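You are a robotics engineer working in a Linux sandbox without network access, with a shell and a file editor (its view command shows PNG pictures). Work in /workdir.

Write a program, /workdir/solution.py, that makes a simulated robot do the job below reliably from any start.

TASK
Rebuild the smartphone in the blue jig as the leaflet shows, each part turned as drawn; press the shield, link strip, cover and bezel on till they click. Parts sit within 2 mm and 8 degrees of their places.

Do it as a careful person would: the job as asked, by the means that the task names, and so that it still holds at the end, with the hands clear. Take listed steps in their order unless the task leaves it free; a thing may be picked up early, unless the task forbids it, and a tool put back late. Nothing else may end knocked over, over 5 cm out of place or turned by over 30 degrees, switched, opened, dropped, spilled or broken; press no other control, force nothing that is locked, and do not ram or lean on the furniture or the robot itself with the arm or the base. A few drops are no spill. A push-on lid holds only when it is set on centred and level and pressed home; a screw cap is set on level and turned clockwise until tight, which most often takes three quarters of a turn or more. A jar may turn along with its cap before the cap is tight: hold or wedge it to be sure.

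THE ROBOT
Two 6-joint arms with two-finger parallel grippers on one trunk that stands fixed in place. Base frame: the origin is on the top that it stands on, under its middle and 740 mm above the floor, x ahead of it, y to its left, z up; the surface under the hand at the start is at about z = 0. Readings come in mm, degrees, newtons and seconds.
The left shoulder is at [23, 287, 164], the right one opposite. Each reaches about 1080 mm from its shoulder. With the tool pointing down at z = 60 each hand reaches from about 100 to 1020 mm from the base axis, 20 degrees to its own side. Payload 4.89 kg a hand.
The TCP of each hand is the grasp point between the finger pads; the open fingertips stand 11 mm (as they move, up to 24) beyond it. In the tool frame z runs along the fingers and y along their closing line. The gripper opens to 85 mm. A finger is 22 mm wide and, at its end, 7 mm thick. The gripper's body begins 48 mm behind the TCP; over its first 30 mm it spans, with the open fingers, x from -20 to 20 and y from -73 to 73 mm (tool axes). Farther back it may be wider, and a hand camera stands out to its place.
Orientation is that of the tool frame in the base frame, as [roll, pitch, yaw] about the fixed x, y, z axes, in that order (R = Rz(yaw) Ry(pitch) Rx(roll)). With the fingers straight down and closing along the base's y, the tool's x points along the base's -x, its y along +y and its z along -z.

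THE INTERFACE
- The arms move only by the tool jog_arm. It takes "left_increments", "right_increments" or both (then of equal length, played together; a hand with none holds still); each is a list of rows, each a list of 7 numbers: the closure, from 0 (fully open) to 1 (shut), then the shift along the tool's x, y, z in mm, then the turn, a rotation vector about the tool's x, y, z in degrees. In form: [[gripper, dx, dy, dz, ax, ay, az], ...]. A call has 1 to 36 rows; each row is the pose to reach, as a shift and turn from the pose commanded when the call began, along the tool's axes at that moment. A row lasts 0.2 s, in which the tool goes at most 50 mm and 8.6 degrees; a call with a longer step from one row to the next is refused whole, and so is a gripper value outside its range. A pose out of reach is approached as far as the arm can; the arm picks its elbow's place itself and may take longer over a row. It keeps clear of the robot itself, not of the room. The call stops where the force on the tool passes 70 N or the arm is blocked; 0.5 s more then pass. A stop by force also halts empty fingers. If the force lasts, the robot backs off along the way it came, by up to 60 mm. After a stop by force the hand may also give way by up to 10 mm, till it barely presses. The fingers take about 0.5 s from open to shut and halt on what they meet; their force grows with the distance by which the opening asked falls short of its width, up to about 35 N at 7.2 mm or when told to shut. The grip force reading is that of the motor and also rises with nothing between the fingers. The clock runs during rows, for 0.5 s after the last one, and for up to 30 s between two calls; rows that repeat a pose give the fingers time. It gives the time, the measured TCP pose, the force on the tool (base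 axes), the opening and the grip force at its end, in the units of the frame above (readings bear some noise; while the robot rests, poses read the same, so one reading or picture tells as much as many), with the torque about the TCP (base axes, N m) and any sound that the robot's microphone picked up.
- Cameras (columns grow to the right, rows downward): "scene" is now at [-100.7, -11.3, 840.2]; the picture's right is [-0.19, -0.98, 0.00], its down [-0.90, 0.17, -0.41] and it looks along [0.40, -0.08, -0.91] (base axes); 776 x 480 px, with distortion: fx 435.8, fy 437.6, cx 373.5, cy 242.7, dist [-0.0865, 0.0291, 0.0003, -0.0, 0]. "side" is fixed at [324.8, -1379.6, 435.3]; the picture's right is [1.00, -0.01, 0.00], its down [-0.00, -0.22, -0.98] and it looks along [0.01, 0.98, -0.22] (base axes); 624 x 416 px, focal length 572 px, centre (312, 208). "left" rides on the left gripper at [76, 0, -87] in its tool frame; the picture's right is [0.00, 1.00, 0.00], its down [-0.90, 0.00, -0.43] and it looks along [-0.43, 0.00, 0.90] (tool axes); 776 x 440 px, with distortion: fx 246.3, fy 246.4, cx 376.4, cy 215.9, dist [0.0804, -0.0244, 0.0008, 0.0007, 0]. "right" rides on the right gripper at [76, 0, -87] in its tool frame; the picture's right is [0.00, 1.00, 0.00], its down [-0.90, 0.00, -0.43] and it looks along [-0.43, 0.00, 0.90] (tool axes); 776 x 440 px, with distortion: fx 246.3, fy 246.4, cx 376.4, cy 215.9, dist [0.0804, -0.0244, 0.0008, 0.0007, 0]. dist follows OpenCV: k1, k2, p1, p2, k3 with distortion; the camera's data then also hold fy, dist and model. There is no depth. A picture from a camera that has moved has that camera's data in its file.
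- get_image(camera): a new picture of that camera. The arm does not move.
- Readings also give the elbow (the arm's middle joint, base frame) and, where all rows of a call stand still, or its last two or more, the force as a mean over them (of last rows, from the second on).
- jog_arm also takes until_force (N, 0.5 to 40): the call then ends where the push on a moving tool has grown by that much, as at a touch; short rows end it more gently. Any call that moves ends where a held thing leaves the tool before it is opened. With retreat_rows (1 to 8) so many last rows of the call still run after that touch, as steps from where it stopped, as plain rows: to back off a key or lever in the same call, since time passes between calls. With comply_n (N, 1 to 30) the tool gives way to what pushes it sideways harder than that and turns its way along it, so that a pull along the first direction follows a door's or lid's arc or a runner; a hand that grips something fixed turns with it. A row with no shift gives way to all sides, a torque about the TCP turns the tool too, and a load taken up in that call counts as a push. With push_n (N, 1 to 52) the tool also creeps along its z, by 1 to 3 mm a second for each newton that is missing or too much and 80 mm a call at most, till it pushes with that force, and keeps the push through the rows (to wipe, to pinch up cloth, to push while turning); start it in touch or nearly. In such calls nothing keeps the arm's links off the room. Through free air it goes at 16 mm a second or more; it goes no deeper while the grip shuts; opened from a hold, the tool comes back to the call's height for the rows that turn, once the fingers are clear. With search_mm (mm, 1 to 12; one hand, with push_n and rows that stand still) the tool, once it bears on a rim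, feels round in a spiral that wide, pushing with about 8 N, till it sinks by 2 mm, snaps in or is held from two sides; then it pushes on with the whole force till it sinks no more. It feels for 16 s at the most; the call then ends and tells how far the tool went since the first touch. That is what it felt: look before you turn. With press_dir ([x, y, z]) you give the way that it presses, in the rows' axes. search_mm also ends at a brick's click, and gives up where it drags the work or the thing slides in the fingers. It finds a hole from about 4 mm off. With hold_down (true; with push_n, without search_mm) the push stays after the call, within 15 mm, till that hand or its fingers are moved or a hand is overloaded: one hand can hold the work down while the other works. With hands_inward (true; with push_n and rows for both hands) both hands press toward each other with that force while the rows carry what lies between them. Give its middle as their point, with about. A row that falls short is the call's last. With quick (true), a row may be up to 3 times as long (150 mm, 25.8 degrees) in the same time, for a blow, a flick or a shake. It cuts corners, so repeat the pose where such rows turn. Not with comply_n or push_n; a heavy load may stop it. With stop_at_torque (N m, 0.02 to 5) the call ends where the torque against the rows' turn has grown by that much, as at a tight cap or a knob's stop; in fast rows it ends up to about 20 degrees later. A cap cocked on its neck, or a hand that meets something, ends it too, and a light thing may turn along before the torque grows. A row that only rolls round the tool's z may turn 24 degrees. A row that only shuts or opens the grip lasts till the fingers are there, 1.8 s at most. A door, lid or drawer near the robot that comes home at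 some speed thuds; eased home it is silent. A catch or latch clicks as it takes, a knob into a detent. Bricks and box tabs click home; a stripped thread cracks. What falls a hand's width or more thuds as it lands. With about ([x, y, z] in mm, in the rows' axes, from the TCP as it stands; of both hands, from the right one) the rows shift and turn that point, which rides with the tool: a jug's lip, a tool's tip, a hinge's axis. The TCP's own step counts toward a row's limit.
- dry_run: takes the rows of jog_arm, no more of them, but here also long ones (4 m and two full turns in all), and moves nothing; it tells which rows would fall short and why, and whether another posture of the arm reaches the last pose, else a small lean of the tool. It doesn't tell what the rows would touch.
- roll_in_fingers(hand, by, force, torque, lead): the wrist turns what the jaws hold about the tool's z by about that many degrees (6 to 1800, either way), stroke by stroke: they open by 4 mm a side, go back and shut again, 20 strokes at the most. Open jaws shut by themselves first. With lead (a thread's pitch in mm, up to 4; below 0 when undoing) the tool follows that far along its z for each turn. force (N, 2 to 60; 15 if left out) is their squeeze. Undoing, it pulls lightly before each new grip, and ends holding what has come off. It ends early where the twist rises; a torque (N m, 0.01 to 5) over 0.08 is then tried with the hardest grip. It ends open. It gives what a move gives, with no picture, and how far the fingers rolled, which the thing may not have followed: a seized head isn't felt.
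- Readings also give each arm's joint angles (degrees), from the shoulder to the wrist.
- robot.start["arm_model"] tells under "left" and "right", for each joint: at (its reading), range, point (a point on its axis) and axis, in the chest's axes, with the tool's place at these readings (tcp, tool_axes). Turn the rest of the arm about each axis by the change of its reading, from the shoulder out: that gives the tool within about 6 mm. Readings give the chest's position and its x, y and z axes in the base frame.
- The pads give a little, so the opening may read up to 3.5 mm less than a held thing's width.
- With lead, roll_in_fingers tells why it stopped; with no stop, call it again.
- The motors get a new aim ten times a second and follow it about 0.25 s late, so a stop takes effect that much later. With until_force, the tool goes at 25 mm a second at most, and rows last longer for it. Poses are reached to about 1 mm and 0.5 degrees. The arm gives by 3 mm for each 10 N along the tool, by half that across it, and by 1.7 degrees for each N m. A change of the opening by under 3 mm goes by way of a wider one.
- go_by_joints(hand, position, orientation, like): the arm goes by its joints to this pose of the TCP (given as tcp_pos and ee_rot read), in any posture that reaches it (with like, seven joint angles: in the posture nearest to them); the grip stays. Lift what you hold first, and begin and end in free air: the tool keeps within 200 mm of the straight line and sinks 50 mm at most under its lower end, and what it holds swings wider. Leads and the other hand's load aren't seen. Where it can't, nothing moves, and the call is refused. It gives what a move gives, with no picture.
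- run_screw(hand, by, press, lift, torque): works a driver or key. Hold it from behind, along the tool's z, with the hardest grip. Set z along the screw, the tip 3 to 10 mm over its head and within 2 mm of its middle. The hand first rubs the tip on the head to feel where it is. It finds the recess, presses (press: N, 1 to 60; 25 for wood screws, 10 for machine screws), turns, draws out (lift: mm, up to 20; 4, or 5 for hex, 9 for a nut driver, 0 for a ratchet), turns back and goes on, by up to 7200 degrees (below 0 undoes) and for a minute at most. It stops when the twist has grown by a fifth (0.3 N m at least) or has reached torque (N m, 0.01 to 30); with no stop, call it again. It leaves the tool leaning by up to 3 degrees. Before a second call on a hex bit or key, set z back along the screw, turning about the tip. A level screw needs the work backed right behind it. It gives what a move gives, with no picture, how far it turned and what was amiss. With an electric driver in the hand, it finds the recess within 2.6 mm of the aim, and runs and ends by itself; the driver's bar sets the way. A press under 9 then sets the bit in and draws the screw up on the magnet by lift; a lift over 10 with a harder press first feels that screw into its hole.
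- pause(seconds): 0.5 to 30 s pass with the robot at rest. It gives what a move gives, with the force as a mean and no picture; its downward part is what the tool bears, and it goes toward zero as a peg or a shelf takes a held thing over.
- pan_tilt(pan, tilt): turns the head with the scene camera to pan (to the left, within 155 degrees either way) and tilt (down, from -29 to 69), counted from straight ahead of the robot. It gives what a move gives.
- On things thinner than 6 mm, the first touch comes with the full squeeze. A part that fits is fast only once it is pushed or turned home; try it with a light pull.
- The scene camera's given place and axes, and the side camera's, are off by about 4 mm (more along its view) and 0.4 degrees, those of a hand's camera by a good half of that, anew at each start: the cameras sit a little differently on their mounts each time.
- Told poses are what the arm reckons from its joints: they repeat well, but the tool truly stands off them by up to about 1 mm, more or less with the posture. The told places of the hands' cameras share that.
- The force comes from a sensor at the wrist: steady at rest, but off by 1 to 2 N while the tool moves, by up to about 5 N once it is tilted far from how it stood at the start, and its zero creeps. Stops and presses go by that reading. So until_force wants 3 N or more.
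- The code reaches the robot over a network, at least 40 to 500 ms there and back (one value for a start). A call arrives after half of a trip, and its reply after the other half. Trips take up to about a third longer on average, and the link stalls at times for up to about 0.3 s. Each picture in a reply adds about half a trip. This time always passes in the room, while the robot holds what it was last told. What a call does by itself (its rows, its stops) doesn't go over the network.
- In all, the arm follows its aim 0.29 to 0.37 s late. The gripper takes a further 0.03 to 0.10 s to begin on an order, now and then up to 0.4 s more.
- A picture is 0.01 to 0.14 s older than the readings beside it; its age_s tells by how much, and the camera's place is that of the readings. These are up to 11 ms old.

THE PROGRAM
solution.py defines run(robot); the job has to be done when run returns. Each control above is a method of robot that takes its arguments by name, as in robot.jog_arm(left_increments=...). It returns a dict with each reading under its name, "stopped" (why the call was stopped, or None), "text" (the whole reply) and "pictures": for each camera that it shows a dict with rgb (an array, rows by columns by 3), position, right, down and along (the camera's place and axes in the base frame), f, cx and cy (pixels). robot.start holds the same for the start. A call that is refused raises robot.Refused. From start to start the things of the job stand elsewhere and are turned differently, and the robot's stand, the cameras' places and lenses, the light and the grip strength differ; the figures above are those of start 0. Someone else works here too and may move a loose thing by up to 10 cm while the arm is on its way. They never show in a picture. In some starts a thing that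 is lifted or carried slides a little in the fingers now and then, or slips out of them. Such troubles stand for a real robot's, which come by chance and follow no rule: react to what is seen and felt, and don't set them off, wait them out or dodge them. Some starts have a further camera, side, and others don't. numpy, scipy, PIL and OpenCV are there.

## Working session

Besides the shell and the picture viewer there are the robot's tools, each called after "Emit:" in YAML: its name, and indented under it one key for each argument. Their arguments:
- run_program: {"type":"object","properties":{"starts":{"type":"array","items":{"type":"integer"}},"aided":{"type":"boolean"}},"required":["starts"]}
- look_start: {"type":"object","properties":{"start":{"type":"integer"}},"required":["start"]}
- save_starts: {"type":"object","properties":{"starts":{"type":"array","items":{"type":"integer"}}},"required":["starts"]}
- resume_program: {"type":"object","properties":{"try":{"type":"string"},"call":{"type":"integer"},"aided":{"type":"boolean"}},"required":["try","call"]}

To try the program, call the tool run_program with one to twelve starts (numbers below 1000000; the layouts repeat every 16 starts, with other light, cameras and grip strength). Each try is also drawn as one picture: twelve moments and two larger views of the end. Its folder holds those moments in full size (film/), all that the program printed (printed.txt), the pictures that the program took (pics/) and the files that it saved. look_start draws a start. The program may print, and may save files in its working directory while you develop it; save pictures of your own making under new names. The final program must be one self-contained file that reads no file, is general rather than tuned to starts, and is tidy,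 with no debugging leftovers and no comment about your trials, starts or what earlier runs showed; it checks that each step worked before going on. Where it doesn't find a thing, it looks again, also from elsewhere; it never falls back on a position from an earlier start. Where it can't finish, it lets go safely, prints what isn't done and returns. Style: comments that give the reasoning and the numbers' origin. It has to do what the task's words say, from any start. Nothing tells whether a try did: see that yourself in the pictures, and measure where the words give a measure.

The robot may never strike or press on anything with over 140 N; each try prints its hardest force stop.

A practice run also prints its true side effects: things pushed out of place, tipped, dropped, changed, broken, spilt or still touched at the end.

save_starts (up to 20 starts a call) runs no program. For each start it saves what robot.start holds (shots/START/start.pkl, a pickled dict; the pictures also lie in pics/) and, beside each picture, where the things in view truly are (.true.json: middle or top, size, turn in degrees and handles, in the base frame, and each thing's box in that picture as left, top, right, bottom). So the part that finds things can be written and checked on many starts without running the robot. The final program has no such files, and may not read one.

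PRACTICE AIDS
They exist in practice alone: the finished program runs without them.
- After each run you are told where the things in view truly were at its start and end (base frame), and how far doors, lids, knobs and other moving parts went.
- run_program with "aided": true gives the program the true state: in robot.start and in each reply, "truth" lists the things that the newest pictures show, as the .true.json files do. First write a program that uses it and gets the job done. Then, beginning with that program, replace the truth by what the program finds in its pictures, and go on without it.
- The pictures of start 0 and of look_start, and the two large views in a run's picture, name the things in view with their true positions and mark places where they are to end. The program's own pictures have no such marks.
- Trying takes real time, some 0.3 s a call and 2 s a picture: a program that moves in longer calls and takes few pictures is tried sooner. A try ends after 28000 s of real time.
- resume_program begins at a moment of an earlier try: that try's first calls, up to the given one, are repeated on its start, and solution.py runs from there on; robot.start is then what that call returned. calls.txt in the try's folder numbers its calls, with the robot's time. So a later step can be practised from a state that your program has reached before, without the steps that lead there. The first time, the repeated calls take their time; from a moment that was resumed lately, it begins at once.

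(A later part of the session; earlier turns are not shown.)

Emit:
run_program:
  starts: [0,16,32,48]
  aided: true

```text
start 0: the program ran to its end; ended at 697 s after 471 calls; force stops 0; side effects: none; picture: runs/017_start0/film.png
truly, at the start (base frame, mm): large camera middle [285.0, 204.0, 16.0], turned -56.0 degrees; small camera middle [219.0, 167.0, 16.0], turned -60.0 degrees; selfie camera middle [255.0, 123.0, 15.0], turned -56.0 degrees; flash module middle [283.0, 74.0, 15.0], turned -65.0 degrees; earpiece middle [340.0, 107.0, 15.0], turned -59.0 degrees; loudspeaker middle [231.0, -352.0, 15.0], turned -82.0 degrees; headphone socket middle [252.0, -278.0, 15.0], turned -88.0 degrees; flat battery middle [372.0, -245.0, 15.0], turned -81.0 degrees; charging board middle [185.0, -291.0, 15.0], turned -84.0 degrees; logic board middle [313.0, 155.0, 15.0], turned -56.0 degrees; sim tray middle [161.0, 58.0, 14.0], turned -60.0 degrees; steel shield middle [229.0, 43.0, 14.0], turned -60.0 degrees; link strip middle [278.0, -226.0, 14.0], turned -85.0 degrees; back cover middle [345.0, -342.0, 15.0], turned -85.0 degrees; camera bezel middle [148.0, 126.0, 15.0], turned -60.0 degrees; smartphone leaflet middle [589.0, -69.0, 133.0], turned -100.0 degrees
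truly, at the end (base frame, mm): loudspeaker middle [284.0, -81.0, 25.0], turned -90.0 degrees; flat battery middle [315.0, -74.0, 25.0], turned -90.0 degrees; charging board middle [270.0, -87.0, 25.0], turned -90.0 degrees; logic board middle [358.0, -89.0, 25.0], turned -90.0 degrees; sim tray middle [161.0, 58.0, 14.0], turned -60.0 degrees; link strip middle [308.0, -102.0, 27.0], turned -90.0 degrees; back cover middle [326.0, -80.0, 28.0], turned -90.0 degrees; camera bezel middle [374.0, -68.0, 31.0], turned -91.0 degrees; smartphone frame middle [327.0, -80.0, 23.0], turned -90.0 degrees; parts rest middle [284.0, -297.0, 8.0], turned -85.0 degrees; smartphone leaflet middle [589.0, -69.0, 133.0], turned -100.0 degrees; parts rest middle [236.0, 112.0, 7.0], turned -60.0 degrees; silicone pad middle [308.0, -575.0, 16.0], turned 0.0 degrees; silicone pad middle [462.0, -575.0, 16.0], turned 0.0 degrees
reo [ 0.03  0.23 -0.2   0.    0.    0.02]
 grip 60.1 [-0.4 -0.4  1.2] off [ 0.01 -0.31  0.09]
 in hand [ 0.48 -2.67] [-0.66  4.39]
 release at [-0.11 -0.05  2.   -0.   -0.    0.19] [-0.6 -0.1  0.3]
 lies [-0.14  0.05  1.59  0.27 -0.57  0.07] ([327.0, -80.0, 29.0], -90.0, 'TILT', 0)
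 press (0, 0, 8) 5 from 8.39 to [0.48 0.24 6.88] [-0.7  0.9  5.6] None heard: snap
 press (0, 0, 8) 10 from 8.39 to [0.6  0.34 6.68] [-1.5  1.5 10.6] None head pan, tilt: [-10.8, 65.7]
 press (0, 0, 8) 16 from 8.39 to [0.68 0.54 6.48] [-2.2 -0.1 14.9] None head pan, tilt: [-10.8, 65.7]
 press (0, 0, 8) 24 from 8.39 to [0.78 0.58 6.27] [-3.1  1.7 23.8] None head pan, tilt: [-10.8, 65.7]
 press (0, -45, 8) 5 from 7.08 to [  0.24 -44.76   6.78] [-1.6  0.6  4.8] None head pan, tilt: [-10.8, 65.7]
 press (0, -45, 8) 10 from 7.08 to [  0.44 -44.71   6.48] [-1.4  1.6  9.9] None head pan, tilt: [-10.8, 65.7]
 press (0, -45, 8) 16 from 7.08 to [  0.53 -44.71   6.28] [-2.7  1.3 16.7] None head pan, tilt: [-10.8, 65.7]
 press (0, -45, 8) 24 from 7.08 to [  0.73 -44.66   6.28] [-3.4  3.4 23.9] None head pan, tilt: [-10.8, 65.7]
 press (10, 45, 8) 5 from 7.08 to [ 9.39 45.19  6.88] [-0.5  0.4  3.6] None head pan, tilt: [-10.8, 65.7]
 press (10, 45, 8) 10 from 7.08 to [ 9.59 45.23  6.58] [-1.3  1.6  9.7] None head pan, tilt: [-10.8, 65.7]
 press (10, 45, 8) 16 from 7.08 to [ 9.99 45.13  6.38] [-2.1  3.2 15. ] None head pan, tilt: [-10.8, 65.7]
 press (10, 45, 8) 24 from 7.08 to [ 9.99 45.18  6.17] [-3.1  5.9 24. ] None head pan, tilt: [-10.8, 65.7]
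 lies [ 0.48  0.45  0.44  0.25 -0.4   0.17] ([327.0, -80.0, 28.0], -90.0, 'TILT', 0)
camera bezel at [147.46 126.37  13.3    0.     0.   -60.5 ] stereo [-0.01 -0.01 -0.09  0.    0.   -0.  ]
 grip 29.7 [-0.5 -0.6  0.3] off [-0.19  0.29 -0.12]
 in hand [ 0.13 -0.24] [0.   0.01]
 release at [ 0.05 -0.12  3.21  1.3   0.1   0.09] [-0.5 -0.7  0.2]
 lies [ 0.21 -0.28  3.15  0.76  0.08 -0.38] ([374.0, -67.0, 32.0], -90.0, 'TILT', 0)
 press (-12.8, 47.3, 10) 5 from 10.18 to [-12.55  47.69   9.78] [-0.9  0.6  5.3] None head pan, tilt: [-10.8, 65.7]
 press (-12.8, 47.3, 10) 10 from 10.18 to [-12.55  47.79   9.78] [-1.3  1.8  9.7] None head pan, tilt: [-10.8, 65.7]
 press (-12.8, 47.3, 10) 16 from 10.18 to [-12.31  47.83   9.47] [ 0.   2.7 16.3] None heard: pop
 press (-12.8, 47.3, 10) 24 from 10.18 to [-12.03  47.83   9.27] [-1.5  2.7 24.7] None head pan, tilt: [-10.8, 65.7]
 lies [ 0.97 -0.51  1.59  0.63  0.13 -0.75] ([374.0, -68.0, 31.0], -91.0, 'TILT', 0)

start 16: the program ran to its end; ended at 745 s after 501 calls; force stops 0; side effects: none; picture: runs/017_start16/film.png
truly, at the start (base frame, mm): large camera middle [285.0, 204.0, 16.0], turned -56.0 degrees; small camera middle [219.0, 167.0, 16.0], turned -60.0 degrees; selfie camera middle [255.0, 123.0, 15.0], turned -56.0 degrees; flash module middle [283.0, 74.0, 15.0], turned -65.0 degrees; earpiece middle [340.0, 107.0, 15.0], turned -59.0 degrees; loudspeaker middle [231.0, -352.0, 15.0], turned -82.0 degrees; headphone socket middle [252.0, -278.0, 15.0], turned -88.0 degrees; flat battery middle [372.0, -245.0, 15.0], turned -81.0 degrees; charging board middle [185.0, -291.0, 15.0], turned -84.0 degrees; logic board middle [313.0, 155.0, 15.0], turned -56.0 degrees; sim tray middle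 [161.0, 58.0, 14.0], turned -60.0 degrees; steel shield middle [229.0, 43.0, 14.0], turned -60.0 degrees; link strip middle [278.0, -226.0, 14.0], turned -85.0 degrees; back cover middle [345.0, -342.0, 15.0], turned -85.0 degrees; camera bezel middle [148.0, 126.0, 15.0], turned -60.0 degrees; smartphone leaflet middle [589.0, -69.0, 133.0], turned -100.0 degrees
truly, at the end (base frame, mm): large camera middle [382.0, -61.0, 26.0], turned -90.0 degrees; small camera middle [366.0, -61.0, 26.0], turned -90.0 degrees; selfie camera middle [384.0, -76.0, 25.0], turned -90.0 degrees; flash module middle [371.0, -76.0, 25.0], turned -90.0 degrees; earpiece middle [385.0, -96.0, 25.0], turned -91.0 degrees; loudspeaker middle [284.0, -82.0, 25.0], turned -90.0 degrees; headphone socket middle [271.0, -59.0, 25.0], turned -90.0 degrees; flat battery middle [315.0, -75.0, 25.0], turned -90.0 degrees; charging board middle [270.0, -87.0, 25.0], turned -91.0 degrees; logic board middle [358.0, -89.0, 25.0], turned -90.0 degrees; sim tray middle [161.0, 58.0, 14.0], turned -60.0 degrees; steel shield middle [352.0, -84.0, 27.0], turned -90.0 degrees; link strip middle [308.0, -102.0, 27.0], turned -89.0 degrees; back cover middle [326.0, -81.0, 28.0], turned -90.0 degrees; camera bezel middle [374.0, -68.0, 31.0], turned -90.0 degrees; smartphone frame middle [327.0, -80.0, 23.0], turned -90.0 degrees
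14 -341.5    13.3     0.      0.    -84.62] stereo [0.12 0.24 0.14 0.   0.   0.12]
 grip 59.9 [0.  0.5 1. ] off [-0.59 -0.15  0.19]
 in hand [-0.24  6.7 ] [-0.94 -2.01]
 release at [-0.16 -0.1   1.63  0.2  -2.7  -0.09] [ 0.3 -0.2  0.2]
 lies [-0.55 -0.15  1.74  0.08  0.23 -0.15] ([327.0, -80.0, 29.0], -90.0, 'TILT', 0)
 press (0, 0, 8) 5 from 7.38 to [ 0.27 -0.07  6.78] [-0.5  0.8  4.8] None head pan, tilt: [-9.6, 65.4]
 press (0, 0, 8) 10 from 7.38 to [0.57 0.08 6.58] [-0.9  1.7  9.4] None head pan, tilt: [-9.6, 65.4]
 press (0, 0, 8) 16 from 7.38 to [0.66 0.18 6.38] [-1.3  0.6 15.8] None heard: snap
 press (0, 0, 8) 24 from 7.38 to [0.9  0.27 6.27] [-0.3  2.4 24.9] None head pan, tilt: [-9.6, 65.4]
 press (0, -45, 8) 5 from 6.79 to [  0.34 -44.72   6.48] [0.  1.6 5. ] None head pan, tilt: [-9.6, 65.4]
 press (0, -45, 8) 10 from 6.79 to [  0.53 -44.72   6.38] [-0.9  0.3  9. ] None head pan, tilt: [-9.6, 65.4]
 press (0, -45, 8) 16 from 6.79 to [  0.79 -44.83   6.07] [ 1.4  4.2 16.1] None head pan, tilt: [-9.6, 65.4]
 press (0, -45, 8) 24 from 6.79 to [  0.87 -44.78   5.87] [ 0.2  4.  25.3] None head pan, tilt: [-9.6, 65.4]
 press (10, 45, 8) 5 from 7.09 to [10.01 45.29  6.89] [0.2 1.1 4.6] None head pan, tilt: [-9.6, 65.4]
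 press (10, 45, 8) 10 from 7.09 to [10.11 45.44  6.58] [-0.4  2.6  9.7] None heard: snap
 press (10, 45, 8) 16 from 7.09 to [10.11 45.34  6.08] [-1.9  4.4 16. ] None head pan, tilt: [-9.6, 65.4]
 press (10, 45, 8) 24 from 7.09 to [10.12 45.47  5.97] [-0.1  6.1 22.8] None head pan, tilt: [-9.6, 65.4]
 lies [ 0.21  0.02  0.53 -0.06 -0.05 -0.29] ([327.0, -80.0, 28.0], -90.0, 'TILT', 0)
camera bezel at [147.75 125.81  13.3    0.     0.   -60.42] stereo [ 0.02  0.01  0.37  0.    0.   -0.05]
 grip 29.6 [0.5 0.4 0.7] off [-0.03 -0.56 -0.12]
 in hand [-0.17 -2.51] [-0.05 -0.01]
 release at [ 0.06  0.15  3.2   0.2  -0.1   0.22] [0.4 0.1 1. ]
 lies [ 0.49 -0.07  2.95  0.57  0.63  0.25] ([374.0, -68.0, 32.0], -90.0, 'TILT', 0)
 press (-12.8, 47.3, 10) 5 from 10.08 to [-12.59  47.77   9.77] [1.1 1.  4.8] None head pan, tilt: [-9.6, 65.4]
 press (-12.8, 47.3, 10) 10 from 10.08 to [-12.59  47.81   9.57] [0.8 2.3 9.1] None head pan, tilt: [-9.6, 65.4]
 press (-12.8, 47.3, 10) 16 from 10.08 to [-12.35  48.06   9.26] [-0.5  3.2 15.7] None heard: pop, snap
 press (-12.8, 47.3, 10) 24 from 10.08 to [-12.29  48.2    9.06] [-0.3  5.  22.8] None head pan, tilt: [-9.6, 65.4]
 lies [ 0.68 -0.21  1.7   0.55  0.51  0.45] ([374.0, -68.0, 31.0], -90.0, 'TILT', 0)

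start 32: the program ran to its end; ended at 694 s after 463 calls; force stops 0; side effects: none; picture: runs/017_start32/film.png
truly, at the start (base frame, mm): large camera middle [285.0, 204.0, 16.0], turned -56.0 degrees; small camera middle [219.0, 167.0, 16.0], turned -60.0 degrees; selfie camera middle [255.0, 123.0, 15.0], turned -56.0 degrees; flash module middle [283.0, 74.0, 15.0], turned -65.0 degrees; earpiece middle [340.0, 107.0, 15.0], turned -59.0 degrees; vibration motor middle [306.0, -273.0, 15.0], turned -86.0 degrees; loudspeaker middle [231.0, -352.0, 15.0], turned -82.0 degrees; headphone socket middle [252.0, -278.0, 15.0], turned -88.0 degrees; flat battery middle [372.0, -245.0, 15.0], turned -81.0 degrees; charging board middle [185.0, -291.0, 15.0], turned -84.0 degrees; logic board middle [313.0, 155.0, 15.0], turned -56.0 degrees; sim tray middle [161.0, 58.0, 14.0], turned -60.0 degrees; steel shield middle [229.0, 43.0, 14.0], turned -60.0 degrees; link strip middle [278.0, -226.0, 14.0], turned -85.0 degrees; back cover middle [345.0, -342.0, 15.0], turned -85.0 degrees; camera bezel middle [148.0, 126.0, 15.0], turned -60.0 degrees
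truly, at the end (base frame, mm): large camera middle [382.0, -61.0, 26.0], turned -90.0 degrees; small camera middle [366.0, -60.0, 26.0], turned -90.0 degrees; selfie camera middle [384.0, -76.0, 25.0], turned -90.0 degrees; flash module middle [371.0, -75.0, 25.0], turned -91.0 degrees; earpiece middle [384.0, -95.0, 25.0], turned -90.0 degrees; loudspeaker middle [284.0, -81.0, 25.0], turned -90.0 degrees; headphone socket middle [270.0, -59.0, 25.0], turned -89.0 degrees; flat battery middle [315.0, -74.0, 25.0], turned -90.0 degrees; charging board middle [270.0, -87.0, 25.0], turned -90.0 degrees; logic board middle [359.0, -90.0, 25.0], turned -90.0 degrees; sim tray middle [161.0, 58.0, 14.0], turned -60.0 degrees; steel shield middle [352.0, -84.0, 27.0], turned -90.0 degrees; link strip middle [308.0, -102.0, 27.0], turned -90.0 degrees; back cover middle [326.0, -80.0, 28.0], turned -90.0 degrees; camera bezel middle [374.0, -67.0, 31.0], turned -90.0 degrees; smartphone frame middle [327.0, -80.0, 23.0], turned -90.0 degrees
tereo [-0.01  0.09  0.24  0.    0.   -0.09]
 grip 60.0 [-0.4 -0.1  0.3] off [-0.26  0.06 -0.11]
 in hand [-0.33  2.4 ] [-0.17  0.07]
 release at [ 0.13  0.02  1.9  -0.6   1.4  -0.08] [-0.3 -0.6 -0.3]
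 lies [ 0.21 -0.06  1.6   0.06  0.05 -0.15] ([327.0, -80.0, 29.0], -90.0, 'TILT', 0)
 press (0, 0, 8) 5 from 7.28 to [0.34 0.54 6.58] [-0.5  0.3  4.8] None head pan, tilt: [-7.4, 65.9]
 press (0, 0, 8) 10 from 7.28 to [0.34 0.58 6.37] [-1.3  2.   9.4] None head pan, tilt: [-7.4, 65.9]
 press (0, 0, 8) 16 from 7.28 to [0.34 0.68 6.17] [-2.1  3.8 16.1] None head pan, tilt: [-7.4, 65.9]
 press (0, 0, 8) 24 from 7.28 to [0.34 0.73 5.77] [-3.   6.3 26. ] None head pan, tilt: [-7.4, 65.9]
 press (0, -45, 8) 5 from 6.58 to [  0.3  -44.96   6.38] [-0.4 -1.8  4.5] None head pan, tilt: [-7.4, 65.9]
 press (0, -45, 8) 10 from 6.58 to [  0.41 -44.92   6.07] [-0.4  1.9  9.7] None head pan, tilt: [-7.4, 65.9]
 press (0, -45, 8) 16 from 6.58 to [  0.31 -44.67   5.87] [-1.6  4.6 17.1] None head pan, tilt: [-7.4, 65.9]
 press (0, -45, 8) 24 from 6.58 to [  0.4  -44.57   5.77] [-2.9  3.7 23.4] None head pan, tilt: [-7.4, 65.9]
 press (10, 45, 8) 5 from 6.58 to [ 9.87 44.89  6.37] [-0.4  0.6  4.6] None head pan, tilt: [-7.4, 65.9]
 press (10, 45, 8) 10 from 6.58 to [ 9.93 44.99  6.07] [-1.2  2.2  9.7] None head pan, tilt: [-7.4, 65.9]
 press (10, 45, 8) 16 from 6.58 to [ 9.83 45.24  5.97] [-1.8  4.  16.1] None head pan, tilt: [-7.4, 65.9]
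 press (10, 45, 8) 24 from 6.58 to [ 9.87 45.43  5.77] [-2.9  6.  23.5] None head pan, tilt: [-7.4, 65.9]
 lies [ 0.31 -0.25  0.39  0.05  0.02 -0.15] ([327.0, -80.0, 28.0], -90.0, 'TILT', 0)
camera bezel at [147.17 125.93  13.3    0.     0.   -60.43] stereo [ 0.03 -0.02  0.64  0.    0.   -0.08]
 grip 29.6 [ 0.4 -0.7 -0.1] off [ 0.24 -0.13  0.18]
 in hand [-0.04 -2.09] [-0.01  0.07]
 release at [ 0.09 -0.01  2.6   0.2   0.9  -0.07] [-0.1 -0.4 -0.2]
 lies [ 0.17 -0.03  2.85  0.82  0.36 -0.24] ([374.0, -67.0, 32.0], -90.0, 'TILT', 0)
 press (-12.8, 47.3, 10) 5 from 9.68 to [-12.22  47.58   9.47] [-0.5  0.5  4.8] None head pan, tilt: [-7.4, 65.9]
 press (-12.8, 47.3, 10) 10 from 9.68 to [-12.22  47.57   9.26] [1.7 1.6 9.1] None head pan, tilt: [-7.4, 65.9]
 press (-12.8, 47.3, 10) 16 from 9.68 to [-12.22  47.63   8.97] [-1.6  3.8 16. ] None head pan, tilt: [-7.4, 65.9]
 press (-12.8, 47.3, 10) 24 from 9.68 to [-12.02  47.77   8.66] [-2.5  5.2 23.6] None heard: pop
 lies [ 0.26 -0.41  1.66  0.89  0.59 -0.3 ] ([374.0, -67.0, 31.0], -90.0, 'TILT', 0)

start 48: the program ran to its end; ended at 713 s after 475 calls; force stops 0; side effects: none; picture: runs/017_start48/film.png
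truly, at the start (base frame, mm): large camera middle [285.0, 204.0, 16.0], turned -56.0 degrees; small camera middle [219.0, 166.0, 16.0], turned -60.0 degrees; selfie camera middle [255.0, 123.0, 15.0], turned -56.0 degrees; flash module middle [283.0, 74.0, 15.0], turned -65.0 degrees; earpiece middle [341.0, 106.0, 15.0], turned -59.0 degrees; loudspeaker middle [231.0, -353.0, 15.0], turned -82.0 degrees; headphone socket middle [252.0, -278.0, 15.0], turned -88.0 degrees; flat battery middle [372.0, -245.0, 15.0], turned -81.0 degrees; charging board middle [185.0, -291.0, 15.0], turned -84.0 degrees; logic board middle [313.0, 155.0, 15.0], turned -56.0 degrees; sim tray middle [161.0, 58.0, 14.0], turned -60.0 degrees; steel shield middle [229.0, 43.0, 14.0], turned -60.0 degrees; link strip middle [277.0, -226.0, 14.0], turned -85.0 degrees; back cover middle [345.0, -342.0, 15.0], turned -85.0 degrees; camera bezel middle [148.0, 126.0, 15.0], turned -60.0 degrees; smartphone leaflet middle [589.0, -69.0, 133.0], turned -100.0 degrees
truly, at the end (base frame, mm): large camera middle [382.0, -61.0, 26.0], turned -90.0 degrees; small camera middle [366.0, -61.0, 26.0], turned -90.0 degrees; selfie camera middle [383.0, -76.0, 25.0], turned -90.0 degrees; flash module middle [371.0, -76.0, 25.0], turned -90.0 degrees; earpiece middle [384.0, -95.0, 25.0], turned -90.0 degrees; loudspeaker middle [284.0, -81.0, 25.0], turned -90.0 degrees; headphone socket middle [270.0, -59.0, 25.0], turned -90.0 degrees; flat battery middle [315.0, -75.0, 25.0], turned -90.0 degrees; charging board middle [270.0, -87.0, 25.0], turned -90.0 degrees; logic board middle [358.0, -90.0, 25.0], turned -90.0 degrees; sim tray middle [161.0, 58.0, 14.0], turned -60.0 degrees;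 steel shield middle [351.0, -85.0, 27.0], turned -90.0 degrees; link strip middle [308.0, -102.0, 27.0], turned -90.0 degrees; back cover middle [326.0, -80.0, 28.0], turned -90.0 degrees; camera bezel middle [374.0, -68.0, 31.0], turned -89.0 degrees; smartphone frame middle [327.0, -80.0, 23.0], turned -90.0 degrees
54  0.    0.    0.09]
 grip 59.8 [ 0.  -0.2  0.2] off [0.06 0.32 0.29]
 in hand [-0.54  4.24] [-0.82  1.06]
 release at [-0.08  0.    2.   -0.1  -1.2   0.01] [-0.2  0.3 -0.3]
 lies [-0.35  0.31  1.7  -0.02 -0.15 -0.02] ([327.0, -80.0, 29.0], -90.0, 'TILT', 0)
 press (0, 0, 8) 5 from 7.58 to [ 0.26 -0.07  6.68] [-0.8  1.3  4.6] None head pan, tilt: [-28.8, 65.2]
 press (0, 0, 8) 10 from 7.58 to [0.56 0.08 6.48] [-1.1  2.1  9.5] None head pan, tilt: [-28.8, 65.2]
 press (0, 0, 8) 16 from 7.58 to [0.66 0.08 6.28] [-1.9  4.2 16. ] None head pan, tilt: [-28.8, 65.2]
 press (0, 0, 8) 24 from 7.58 to [0.76 0.12 6.47] [-2.7  6.6 25.5] None head pan, tilt: [-28.8, 65.2]
 press (0, -45, 8) 5 from 6.98 to [ -0.25 -44.92   6.78] [-0.2  1.9  4.5] None head pan, tilt: [-28.8, 65.2]
 press (0, -45, 8) 10 from 6.98 to [  0.05 -44.87   6.57] [-0.8  2.7  9.9] None head pan, tilt: [-28.8, 65.2]
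 press (0, -45, 8) 16 from 6.98 to [  0.24 -44.73   6.47] [-1.3  5.3 17. ] None head pan, tilt: [-28.8, 65.2]
 press (0, -45, 8) 24 from 6.98 to [  0.34 -44.63   6.27] [-1.9  6.7 24.1] None head pan, tilt: [-28.8, 65.2]
 press (10, 45, 8) 5 from 7.09 to [10.18 45.43  6.99] [-0.4  0.2  3.4] None head pan, tilt: [-28.8, 65.2]
 press (10, 45, 8) 10 from 7.09 to [10.18 45.47  6.58] [-1.3  2.3 11.8] None head pan, tilt: [-28.8, 65.2]
 press (10, 45, 8) 16 from 7.09 to [10.28 45.37  6.18] [-1.8  3.9 16.1] None head pan, tilt: [-28.8, 65.2]
 press (10, 45, 8) 24 from 7.09 to [10.28 45.52  6.08] [-2.7  6.  23.5] None head pan, tilt: [-28.8, 65.2]
 lies [ 0.13 -0.23  0.44 -0.15 -0.2  -0.07] ([327.0, -80.0, 28.0], -90.0, 'TILT', 0)
camera bezel at [148.23 126.    13.3    0.     0.   -60.35] stereo [-0.02 -0.   -0.04  0.    0.   -0.01]
 grip 29.7 [ 0.3 -0.1 -0.1] off [-0.01 -0.42 -0.13]
 in hand [ 0.01 -1.65] [-0.11 -0.62]
 release at [ 0.11 -0.    3.2   0.9   0.2   0.21] [ 0.1  0.2 -0.1]
 lies [-0.02  0.02  2.63  0.66  0.41  1.09] ([374.0, -67.0, 32.0], -89.0, 'TILT', 0)
 press (-12.8, 47.3, 10) 5 from 10.08 to [-12.29  47.05   9.78] [-0.6  0.5  4.8] None head pan, tilt: [-28.8, 65.2]
 press (-12.8, 47.3, 10) 10 from 10.08 to [-12.29  47.2    9.58] [-0.8  1.8  9.4] None head pan, tilt: [-28.8, 65.2]
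 press (-12.8, 47.3, 10) 16 from 10.08 to [-12.39  47.25   9.27] [-1.9  3.6 16.1] None head pan, tilt: [-28.8, 65.2]
 press (-12.8, 47.3, 10) 24 from 10.08 to [-12.09  47.45   9.07] [-2.3  4.9 23.8] None heard: pop
 lies [ 0.29 -0.43  1.47  0.46  0.61  1.05] ([374.0, -68.0, 31.0], -89.0, 'TILT', 0)
```

```bash
cd /workdir; for s in 0 16 32 48; do echo "== $s"; sed -n '/^steel shield/,/^back cover/p' runs/017_start$s/printed.txt | grep -v "^back" | sed -e 's/None head pan.*//' -e 's/None//' -e 's/  */ /g' | grep -E "heard|lies|release|grip| 5 from" | cut -c1-130; done; grep -c TROUBLE runs/017_*/printed.txt
```

```text
== 0
 grip 22.1 [-0.5 -0.7 0.4] off [ 0.27 -0.18 0.09]
 release at [ 0.02 -0.03 2.8 0.1 0.3 -0.01] [-0.6 -0.5 0.5]
 lies [ 0. 0.4 1.1 2.12 -1.61 -0.02] ([352.0, -83.0, 28.0], -90.0, 'TILT', 0)
 press (4.55, 24.75, 5.5) 5 from 5.39 to [ 4.84 25.24 5.08] [-0.6 0.2 4.8] 
 lies [-0.39 -0.66 1.3 0.62 -0.36 -0. ] ([351.0, -84.0, 27.0], -90.0, 'TILT', 0)
 grip 7.9 [-0.6 -0.5 0.5] off [ 0.06 0.4 -0.16]
 release at [-0.08 0.12 4.1 0.7 0.8 0.1 ] [-0.7 -0.1 0.4]
 lies [ 0.61 -0.27 1.99 0.17 -7.36 -0.13] ([308.0, -101.0, 28.0], -90.0, 'TILT', 0)
 press (21.6, 18.7, 5) 5 from 5.58 to [21.58 18.19 5.18] [-0.3 0.7 5.1] 
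 press (21.6, -56.6, 5) 5 from 5.69 to [ 21.99 -56.16 5.28] [-0.5 1. 5.5] 
 lies [ 0.75 -0.52 1.07 0.22 -8.75 -0.08] ([308.0, -102.0, 27.0], -90.0, 'TILT', 6)
== 16
 grip 21.8 [ 0. -0.6 1. ] off [-0.68 -0.06 -0.41]
 release at [ 0.06 -0.05 3.43 1.7 1.3 -0.06] [0.5 0.2 1.4]
 lies [ 0.47 0.57 1.24 2.62 -4.43 -1.74] ([352.0, -85.0, 28.0], -90.0, 'TILT', 0)
 press (4.55, 24.75, 5.5) 5 from 5.38 to [ 4.74 24.83 5.08] [-0.3 1. 5. ] 
 lies [ 0.65 -0.05 1.1 0.46 -0.69 -0.15] ([351.0, -85.0, 27.0], -90.0, 'TILT', 0)
 grip 8.1 [ 0.6 -0.3 0.9] off [-0.29 -0.06 -0.06]
 release at [-0.05 -0.11 4.1 0. -0.9 0.12] [ 0.2 -0.3 0.4]
 lies [ 2. 0.49 1.43 1.26 -24.29 -1.07] ([308.0, -102.0, 28.0], -90.0, 'TILT', 0)
 press (21.6, 18.7, 5) 5 from 5.68 to [22.13 19.39 5.38] [0. 0.3 4.5] 
 press (21.6, 18.7, 5) 24 from 5.68 to [22.46 19.22 4.27] [-0.5 2.3 24.8] heard: snap
 press (21.6, -56.6, 5) 5 from 5.68 to [ 21.94 -56.41 5.18] [ 0.1 -0.8 5.5] 
 lies [ 0.92 0.39 0.64 2.14 -10.5 -0.89] ([308.0, -102.0, 28.0], -89.0, 'TILT', 0)
== 32
 grip 22.0 [0.1 0. 0.2] off [ 0.28 -0.67 0.09]
 release at [-0.06 0.06 2.71 -0.4 -0.5 -0.07] [ 0.1 -0.3 0. ]
 lies [-0.03 0.78 1.9 1.47 -1.8 -0.29] ([352.0, -84.0, 28.0], -90.0, 'TILT', 0)
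 press (4.55, 24.75, 5.5) 5 from 4.98 to [ 4.76 25. 4.68] [-0.6 0.7 4.7] 
 lies [ 0.04 0.55 1.1 -0.07 -1.04 -0.53] ([353.0, -84.0, 27.0], -90.0, 'TILT', 0)
 grip 8.1 [0. 0.2 0. ] off [-0.24 0.1 -0.06]
 release at [-0.08 0.09 4. 0.1 -0.9 -0.17] [ 0.2 -0.5 0. ]
 lies [ 2.42 0.61 1.02 1.01 -29.47 -1.01] ([309.0, -102.0, 28.0], -90.0, 'TILT', 0)
 press (21.6, 18.7, 5) 5 from 5.28 to [21.94 19.1 4.78] [-0.1 0.8 4.9] 
 press (21.6, -56.6, 5) 5 from 4.78 to [ 21.91 -56.7 4.48] [-0.2 1.2 4.9] 
 lies [ 2.36 0.29 1.67 0.47 -29.15 -0.89] ([309.0, -102.0, 28.0], -90.0, 'TILT', 0)
== 48
 grip 22.0 [-0.2 0.1 -0.6] off [0.03 0.04 0.39]
 release at [ 0.02 -0.11 2.71 1.4 0.2 0.11] [-0.1 0. -0.6]
 lies [-0.05 0.34 2.08 2.18 -2.43 -0.53] ([352.0, -85.0, 28.0], -90.0, 'TILT', 0)
 press (4.55, 24.75, 5.5) 5 from 5.58 to [ 4.19 24.18 5.28] [0.2 0.8 4.2] 
 lies [ 0.18 -0. 0.89 0.08 -0.54 -0.32] ([352.0, -85.0, 27.0], -90.0, 'TILT', 0)
 grip 8.0 [-0.1 -0.1 0. ] off [-0.54 -0.18 0.14]
 release at [-0.14 -0.05 3.8 0. -0.3 0.11] [ 0.2 0.3 -0.3]
 lies [ 1.46 0.15 2.07 0.02 -20.49 0.13] ([308.0, -101.0, 28.0], -90.0, 'TILT', 0)
 press (21.6, 18.7, 5) 5 from 5.18 to [21.77 18.9 4.98] [0.1 0.8 4.6] 
 press (21.6, 18.7, 5) 24 from 5.18 to [22.12 19.38 4.16] [ 0.4 3.9 22.6] heard: snap
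 press (21.6, -56.6, 5) 5 from 5.18 to [ 21.99 -56.46 4.88] [-0.5 1.4 4.9] 
 lies [ 0.44 -0.21 0.61 0.02 -0.72 -0.09] ([308.0, -102.0, 27.0], -90.0, 'TILT', 0)
runs/017_start0/printed.txt:0
runs/017_start16/printed.txt:0
runs/017_start32/printed.txt:0
runs/017_start48/printed.txt:0
```

```bash
cd /workdir; for s in 0 16 32 48; do echo "== $s"; sed -n '1,/^steel shield/p' runs/017_start$s/printed.txt | sed -e 's/  */ /g' | awk '/ at \[.*stereo/{n=$1; sub(/.*stereo/,""); st=$0} /release/{sub(/ release at /,""); sub(/\].*/,"]"); r=$0} /lies/{sub(/\(.*TILT./,"T"); print n, r, $0; r=""; n="   "} /nudged/{print "   ", $0}' | cut -c1-140; done
```

```text
== 0
charging [-0.06 -0.07 4.8 0.2 -1.4 -0.1 ]  lies [ 0.27 -0. 0.29 2.83 -0.61 -0.11] T, 0)
logic [ 1.29 -0.3 4.09 1.71 -0.26 2.5 ]  lies [ 0.28 0.13 0.5 -0.13 -0.09 0.42] T, 0)
small [ 0.07 0.07 3.2 0.3 0.4 -0.11]  lies [ 0.22 0.12 0.88 3.04 -0.16 -0.93] T, 0)
large [ 0.67 1.23 4.3 -0.19 0.4 -2.61]  lies [ 0.79 1.64 2.02 15.19 -1.41 -2.57] T, 15)
     nudged [-0. -1.4 0. ] [-0.73 -1.69 -0. ] from 6.986832499295804 to 6.286832499295809 [0.9 0. 3. ]
      lies [ 0.85 1.15 2.42 16.17 -2.37 -3.56] T, 15)
     nudged [-0. -1.4 0. ] [-0.77 -1.21 -0. ] from 6.975424919189919 to 6.475424919189919 [0.5 0.2 3.4]
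      lies [ 0.54 -0.66 0.99 0.32 -0.63 -0.03] T, 0)
earpiece [ 1.19 -0.16 3.71 0.82 -0.68 2.7 ]  lies [ 0.2 -0.41 0.65 2.54 -0.55 -0.35] T, 0)
selfie [ 1.02 0.5 4.55 -0.76 -1.72 2.68]  lies [ 0.42 -0.91 0.9 2.73 0.23 -0.1 ] T, 0)
flash [ 0.06 -0.17 4.29 0.1 -0.1 0.19]  lies [ 0.74 -0.44 0.91 1.45 0.04 0.16] T, 0)
vibration [-0.86 -0.73 3.81 -0.6 0.8 -0.01]  lies [ 0.51 -0.64 0.43 2.1 -1.01 4.27] T, 0)
headphone [-0.69 -1.25 3.81 0.33 -1.39 2.39]  lies [-0.89 -0.74 1.91 1.65 14.72 -1.37] T, 20)
     nudged [-0. -0.2 0. ] [ 0.9 0.74 -0. ] from 4.582938712107438 to 4.286866749023446 [-1.4 3.1 6.1]
      lies [ 0.83 -0.72 0.23 -0.62 -0.46 -2.17] T, 0)
loudspeaker [ 0.03 0.12 3.7 0.6 -0.9 0.2 ]  lies [ 0.66 -1.09 0.16 -0.27 -0.43 -0.28] T, 0)
battery [-0.24 1.28 3.6 -0.2 0.2 -0.11]  lies [ 0.09 1.25 2.44 0.55 0.8 -0.25] T, 1)
     nudged [-12.35 17.2 0. ] [-0.16 -1.31 -0. ] from 7.0792616124379535 to 6.771770729872173 [1.3 0.1 5. ]
      lies [-0.53 -1.14 1.78 0.43 3.25 -0.46] T, 4)
     nudged [ 12.35 -17.2 0. ] [ 0.69 1.23 -0. ] from 5.382972940261848 to 5.086866749023443 [-3.2 1.5 6.4]
      lies [-0.09 0.44 1.78 0.37 3.13 -0.39] T, 3)
     nudged [-12.35 -17.2 0. ] [ 0.19 -0.52 -0. ] from 6.979158993111366 to 4.879158993111364 [-0.4 0.2 0.6]
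      lies [ 0.61 -0.09 0.59 0.3 -0.26 -0.09] T, 0)
== 16
charging [-0.14 -0.03 4.71 1.3 -0.6 -0.08]  lies [-0.05 -0.13 0.57 2.25 -0.37 0.16] T, 0)
logic [-0.87 -0.98 4.06 1.4 0.8 0.01]  lies [-1.01 0.32 2.11 0.59 3.71 1.32] T, 4)
     nudged [ 8.15 12. 0. ] [ 1.3 -0.51 -0. ] from 4.879158993111375 to 3.8755274731715517 [0.7 1.5 3. ]
      lies [ 0.83 0.06 0.64 -0.13 0.61 0.32] T, 0)
small [-0.06 -0.08 3.8 1. -0.4 0.01]  lies [-0.01 -0.24 1.16 1.1 0.65 -0.52] T, 0)
large [ 0.08 -0.01 4.1 -0.1 0.2 0.22]  lies [ 0.94 -0.34 0.92 0.03 -0.01 0.29] T, 0)
earpiece [-0.95 -0.93 4.11 0.22 0.79 -2.78]  lies [ 0.45 0.08 0.65 0.91 0.74 -1.08] T, 0)
selfie [ 0.21 -1.39 4.39 -0.1 -0. 2.62]  lies [ 0.31 -1.97 1.82 -7.28 -0.47 0.93] T, 10)
     nudged [-0. -0. 0.] [-0.31 1.97 -0. ] from 5.386969498102001 to 4.686969498101998 [-0.6 -1.1 3.5]
      lies [ 0.08 -1.9 1.82 -7.56 -1.13 1.23] T, 10)
     nudged [-0. -0. 0.] [-0.08 1.9 -0. ] from 5.286866749023446 to 4.690840407534921 [-0.9 0.3 2.8]
      lies [-0.01 -1.35 1.74 -5.96 -1.28 -0.11] T, 11)
     nudged [-0. -0. 0.] [ 0.01 1.35 -0. ] from 4.986832499295808 to 4.682972940261855 [0. 0.3 2.9]
      lies [-0.29 -1.73 1.66 -6.36 -0.22 0.1 ] T, 11)
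flash [ 0.02 0.23 6.16 -2. -1.5 0.09]  lies [-0.17 0.47 0.72 1.45 0.24 0.53] T, 0)
vibration [-0.79 -1.18 4.1 0.11 -0.4 2.52]  lies [ 0.7 0.09 0.85 3.07 -0.53 1.08] T, 0)
headphone [ 0.84 -1. 3.3 0.1 -0.9 0.12]  lies [ 0.91 -0.82 2.15 -9.7 -1.29 0.7 ] T, 12)
     nudged [-0. 0.2 0. ] [-0.91 0.82 -0. ] from 5.786832499295816 to 5.286866749023449 [ 0. -0.6 2.9]
      lies [ 0.18 -0.91 1.97 -8.58 -1.56 0.27] T, 12)
     nudged [-0. 0.2 0. ] [-0.18 0.91 -0. ] from 5.679261612437966 to 5.079261612437964 [-0.2 -0.1 3.2]
      lies [-0.11 -0.88 2.01 -7.16 -1.5 0.85] T, 12)
     nudged [-0. 0.2 0. ] [ 0.11 0.89 -0. ] from 5.879158993111371 to 5.0791589931113705 [-0.8 0. 3.3]
      lies [-0.33 -0.92 2.03 -9.36 -0.78 1.49] T, 12)
loudspeaker [ 1.23 -0.11 3.8 0.1 0.1 -2.58]  lies [ 1.09 -0.14 1.57 0.2 -2.82 -1.15] T, 4)
     nudged [ 5.85 -0. 0. ] [-1.08 0.26 -0. ] from 6.175424919189922 to 4.575424919189924 [-0.5 -0.7 3.2]
      lies [-0.36 0.23 0.69 -0.57 0.12 -0.35] T, 0)
battery [ 0.07 -0.12 3.7 0. 0.8 -0.18]  lies [-0.16 -0.46 0.89 -0.14 0.42 0.03] T, 0)
== 32
charging [ 0.01 0.08 5. -0.7 0.3 0.23]  lies [ 0.26 -0.21 0.56 2.6 -0.49 -0.03] T, 0)
logic [ 0.34 -1.28 4.29 0.8 -0.2 0.13]  lies [-0.26 -1.07 1.73 -2.46 0.32 0.6 ] T, 3)
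     nudged [-8.15 12. 0. ] [ 0.38 1.17 -0. ] from 2.379158993111364 to 1.5832467648715536 [-1.6 3.6 3.7]
      lies [ 0.83 0.81 0.89 -0.28 0.34 0.14] T, 0)
small [-0.05 -0. 3.5 0.3 -0.5 0.02]  lies [ 0.09 0.69 0.96 1.78 0.31 -0.91] T, 0)
large [ 1.11 -0.51 4.4 0.1 -0.2 -2.57]  lies [ 0.07 -0.3 0.46 1.34 -0.14 -0.67] T, 0)
earpiece [-0.92 0.85 4.1 -0.2 -0.2 -2.67]  lies [-0.65 0.05 1.06 0.33 4.39 -0.62] T, 5)
     nudged [ 0.9 -0. 0. ] [ 0.65 -0.04 -0. ] from 5.090840407534905 to 3.690840407534907 [0.4 2. 2.1]
      lies [ 0.53 -0.09 0.52 -0.18 0.51 0.58] T, 0)
selfie [ 0.12 -0.05 3.73 0.1 0.4 0.03]  lies [ 0.35 -0.25 1.08 3.15 0.47 0.37] T, 0)
flash [ 0.46 -1.27 4.23 -0.31 0.59 2.73]  lies [ 0.36 -2.79 2.38 1.37 1.67 3.88] T, 15)
     nudged [-0. -0. 0.] [-0.36 2.79 -0. ] from 5.879261612437958 to 4.68307562462082 [-0.7 0.4 2.3]
      lies [ 0.11 -2.78 2.42 3.78 1.69 3.44] T, 15)
     nudged [-0. -0. 0.] [-0.11 2.78 -0. ] from 5.982972940261853 to 4.682972940261852 [-0.4 -0.3 2.4]
      lies [ 0.23 -3.08 2.54 2.1 -0.86 2.01] T, 15)
     nudged [-0. -0. 0.] [-0.23 3.08 -0. ] from 5.69084040753491 to 4.590840407534909 [-0.6 0. 2.2]
      lies [ 0.05 -2.98 2.51 1.17 -0.45 3.82] T, 15)
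vibration [-0.58 1.08 4.4 0.61 0.49 -2.57]  lies [ 0.09 0.83 0.98 4.85 0.79 -0.14] T, 0)
headphone [1.23 0.52 3.3 0.1 0.2 0.03]  lies [-0.12 -0.34 0.82 -0.69 -0.17 1.16] T, 0)
loudspeaker [ 0.14 0.09 4.1 -0.6 0.9 0.23]  lies [0.36 0.16 0.83 0.74 0.08 0.05] T, 0)
battery [ 1.42 -0.2 4. -0. 0.1 2.53]  lies [ 1.2 0.68 1.92 0.67 -2.13 1.54] T, 3)
     nudged [ 12.35 -17.2 0. ] [-1.65 -1.02 -0. ] from 5.875527473171545 to 4.471873218196404 [ 0.1 -0.1 0. ]
      lies [ 0.1 -0.08 0.64 -0.03 0.32 -0.07] T, 0)
== 48
charging [ 0.32 -1.09 4.5 -0.69 0.52 -2.49]  lies [-0.53 0.19 1.44 7.08 1.29 -2.17] T, 12)
     nudged [-11.25 -0. 0. ] [ 0.52 -0.6 -0. ] from 6.486832499295804 to 5.982972940261853 [1.2 2. 3.3]
      lies [ 0.1 -0.49 -0.3 3.75 -3.55 -0.09] T, 5)
     nudged [11.25 -0. 0. ] [-0.08 0.53 -0. ] from 5.882938712107446 to 5.782972940261864 [-1.6 -0.6 3. ]
      lies [ 0.04 0.74 0.43 2.34 -0.02 1.35] T, 0)
logic [-0.1 -0.12 4.39 0.7 0.1 0.11]  lies [-0.22 0.46 0.42 0.09 0.25 0.24] T, 0)
small [-0.05 0.03 3.8 0.8 -0.3 0.21]  lies [ 0.08 0.42 0.82 1.42 0.62 -0.77] T, 0)
large [ 0.01 0.12 3.91 -0.5 0.8 0.1 ]  lies [ 0.07 0.19 0.43 1.68 -0.58 0.35] T, 0)
earpiece [ 0.02 -0.16 3.7 0.6 -0.1 0.01]  lies [-0.34 0.23 0.43 0.44 -0.16 0.06] T, 0)
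selfie [ 1.32 0.4 3.73 -1.5 0.2 0.01]  lies [ 1.16 -0.16 1.86 5.15 -8.15 0.72] T, 10)
     nudged [-0. -0. 0.] [-1.16 0.16 -0. ] from 5.679158993111372 to 4.879158993111368 [-1.4 -0.8 3.5]
      lies [ 0.97 0.6 1.45 3.49 -8.15 0.44] T, 10)
     nudged [-0. -0. 0.] [-0.97 -0.6 -0. ] from 5.779158993111377 to 4.27552747317155 [-0.2 -1.2 2.8]
      lies [-0.73 -0.43 0.72 3.49 -0.95 -0.6 ] T, 0)
flash [-0.03 -0.08 4.62 -0.3 0.4 -0.09]  lies [-0.03 0.23 0.78 0.98 -0.24 0.01] T, 0)
vibration [-0.05 0.02 4. -0. -0. 0.21]  lies [0.12 0.31 0.79 5.55 0.01 0.28] T, 0)
headphone [-1.07 0.53 4.52 0.8 1.4 -0.08]  lies [-0.8 0.06 2.1 -1.5 7.84 0.75] T, 20)
     nudged [-0. 0.2 0. ] [ 0.81 -0.06 -0. ] from 4.779158993111373 to 4.379158993111368 [-0.9 3.5 5.5]
      lies [ 0.62 0.1 0.91 -0.87 0.3 -0.93] T, 0)
loudspeaker [-1.31 -0.17 3.51 0.03 -1.1 2.61]  lies [-1.28 -0.72 1.57 0.19 3.04 0.67] T, 4)
     nudged [-5.85 -0. 0. ] [ 1.27 0.79 -0. ] from 6.279158993111377 to 5.0791589931113705 [-1. 0.1 -0.8]
      lies [ 0.14 -0.02 0.43 1.77 0.17 0.24] T, 0)
battery [-0.07 0.06 3. -0.4 -0.2 0.11]  lies [ 0.22 -0.01 0.75 -0.37 0.18 0.12] T, 0)
```

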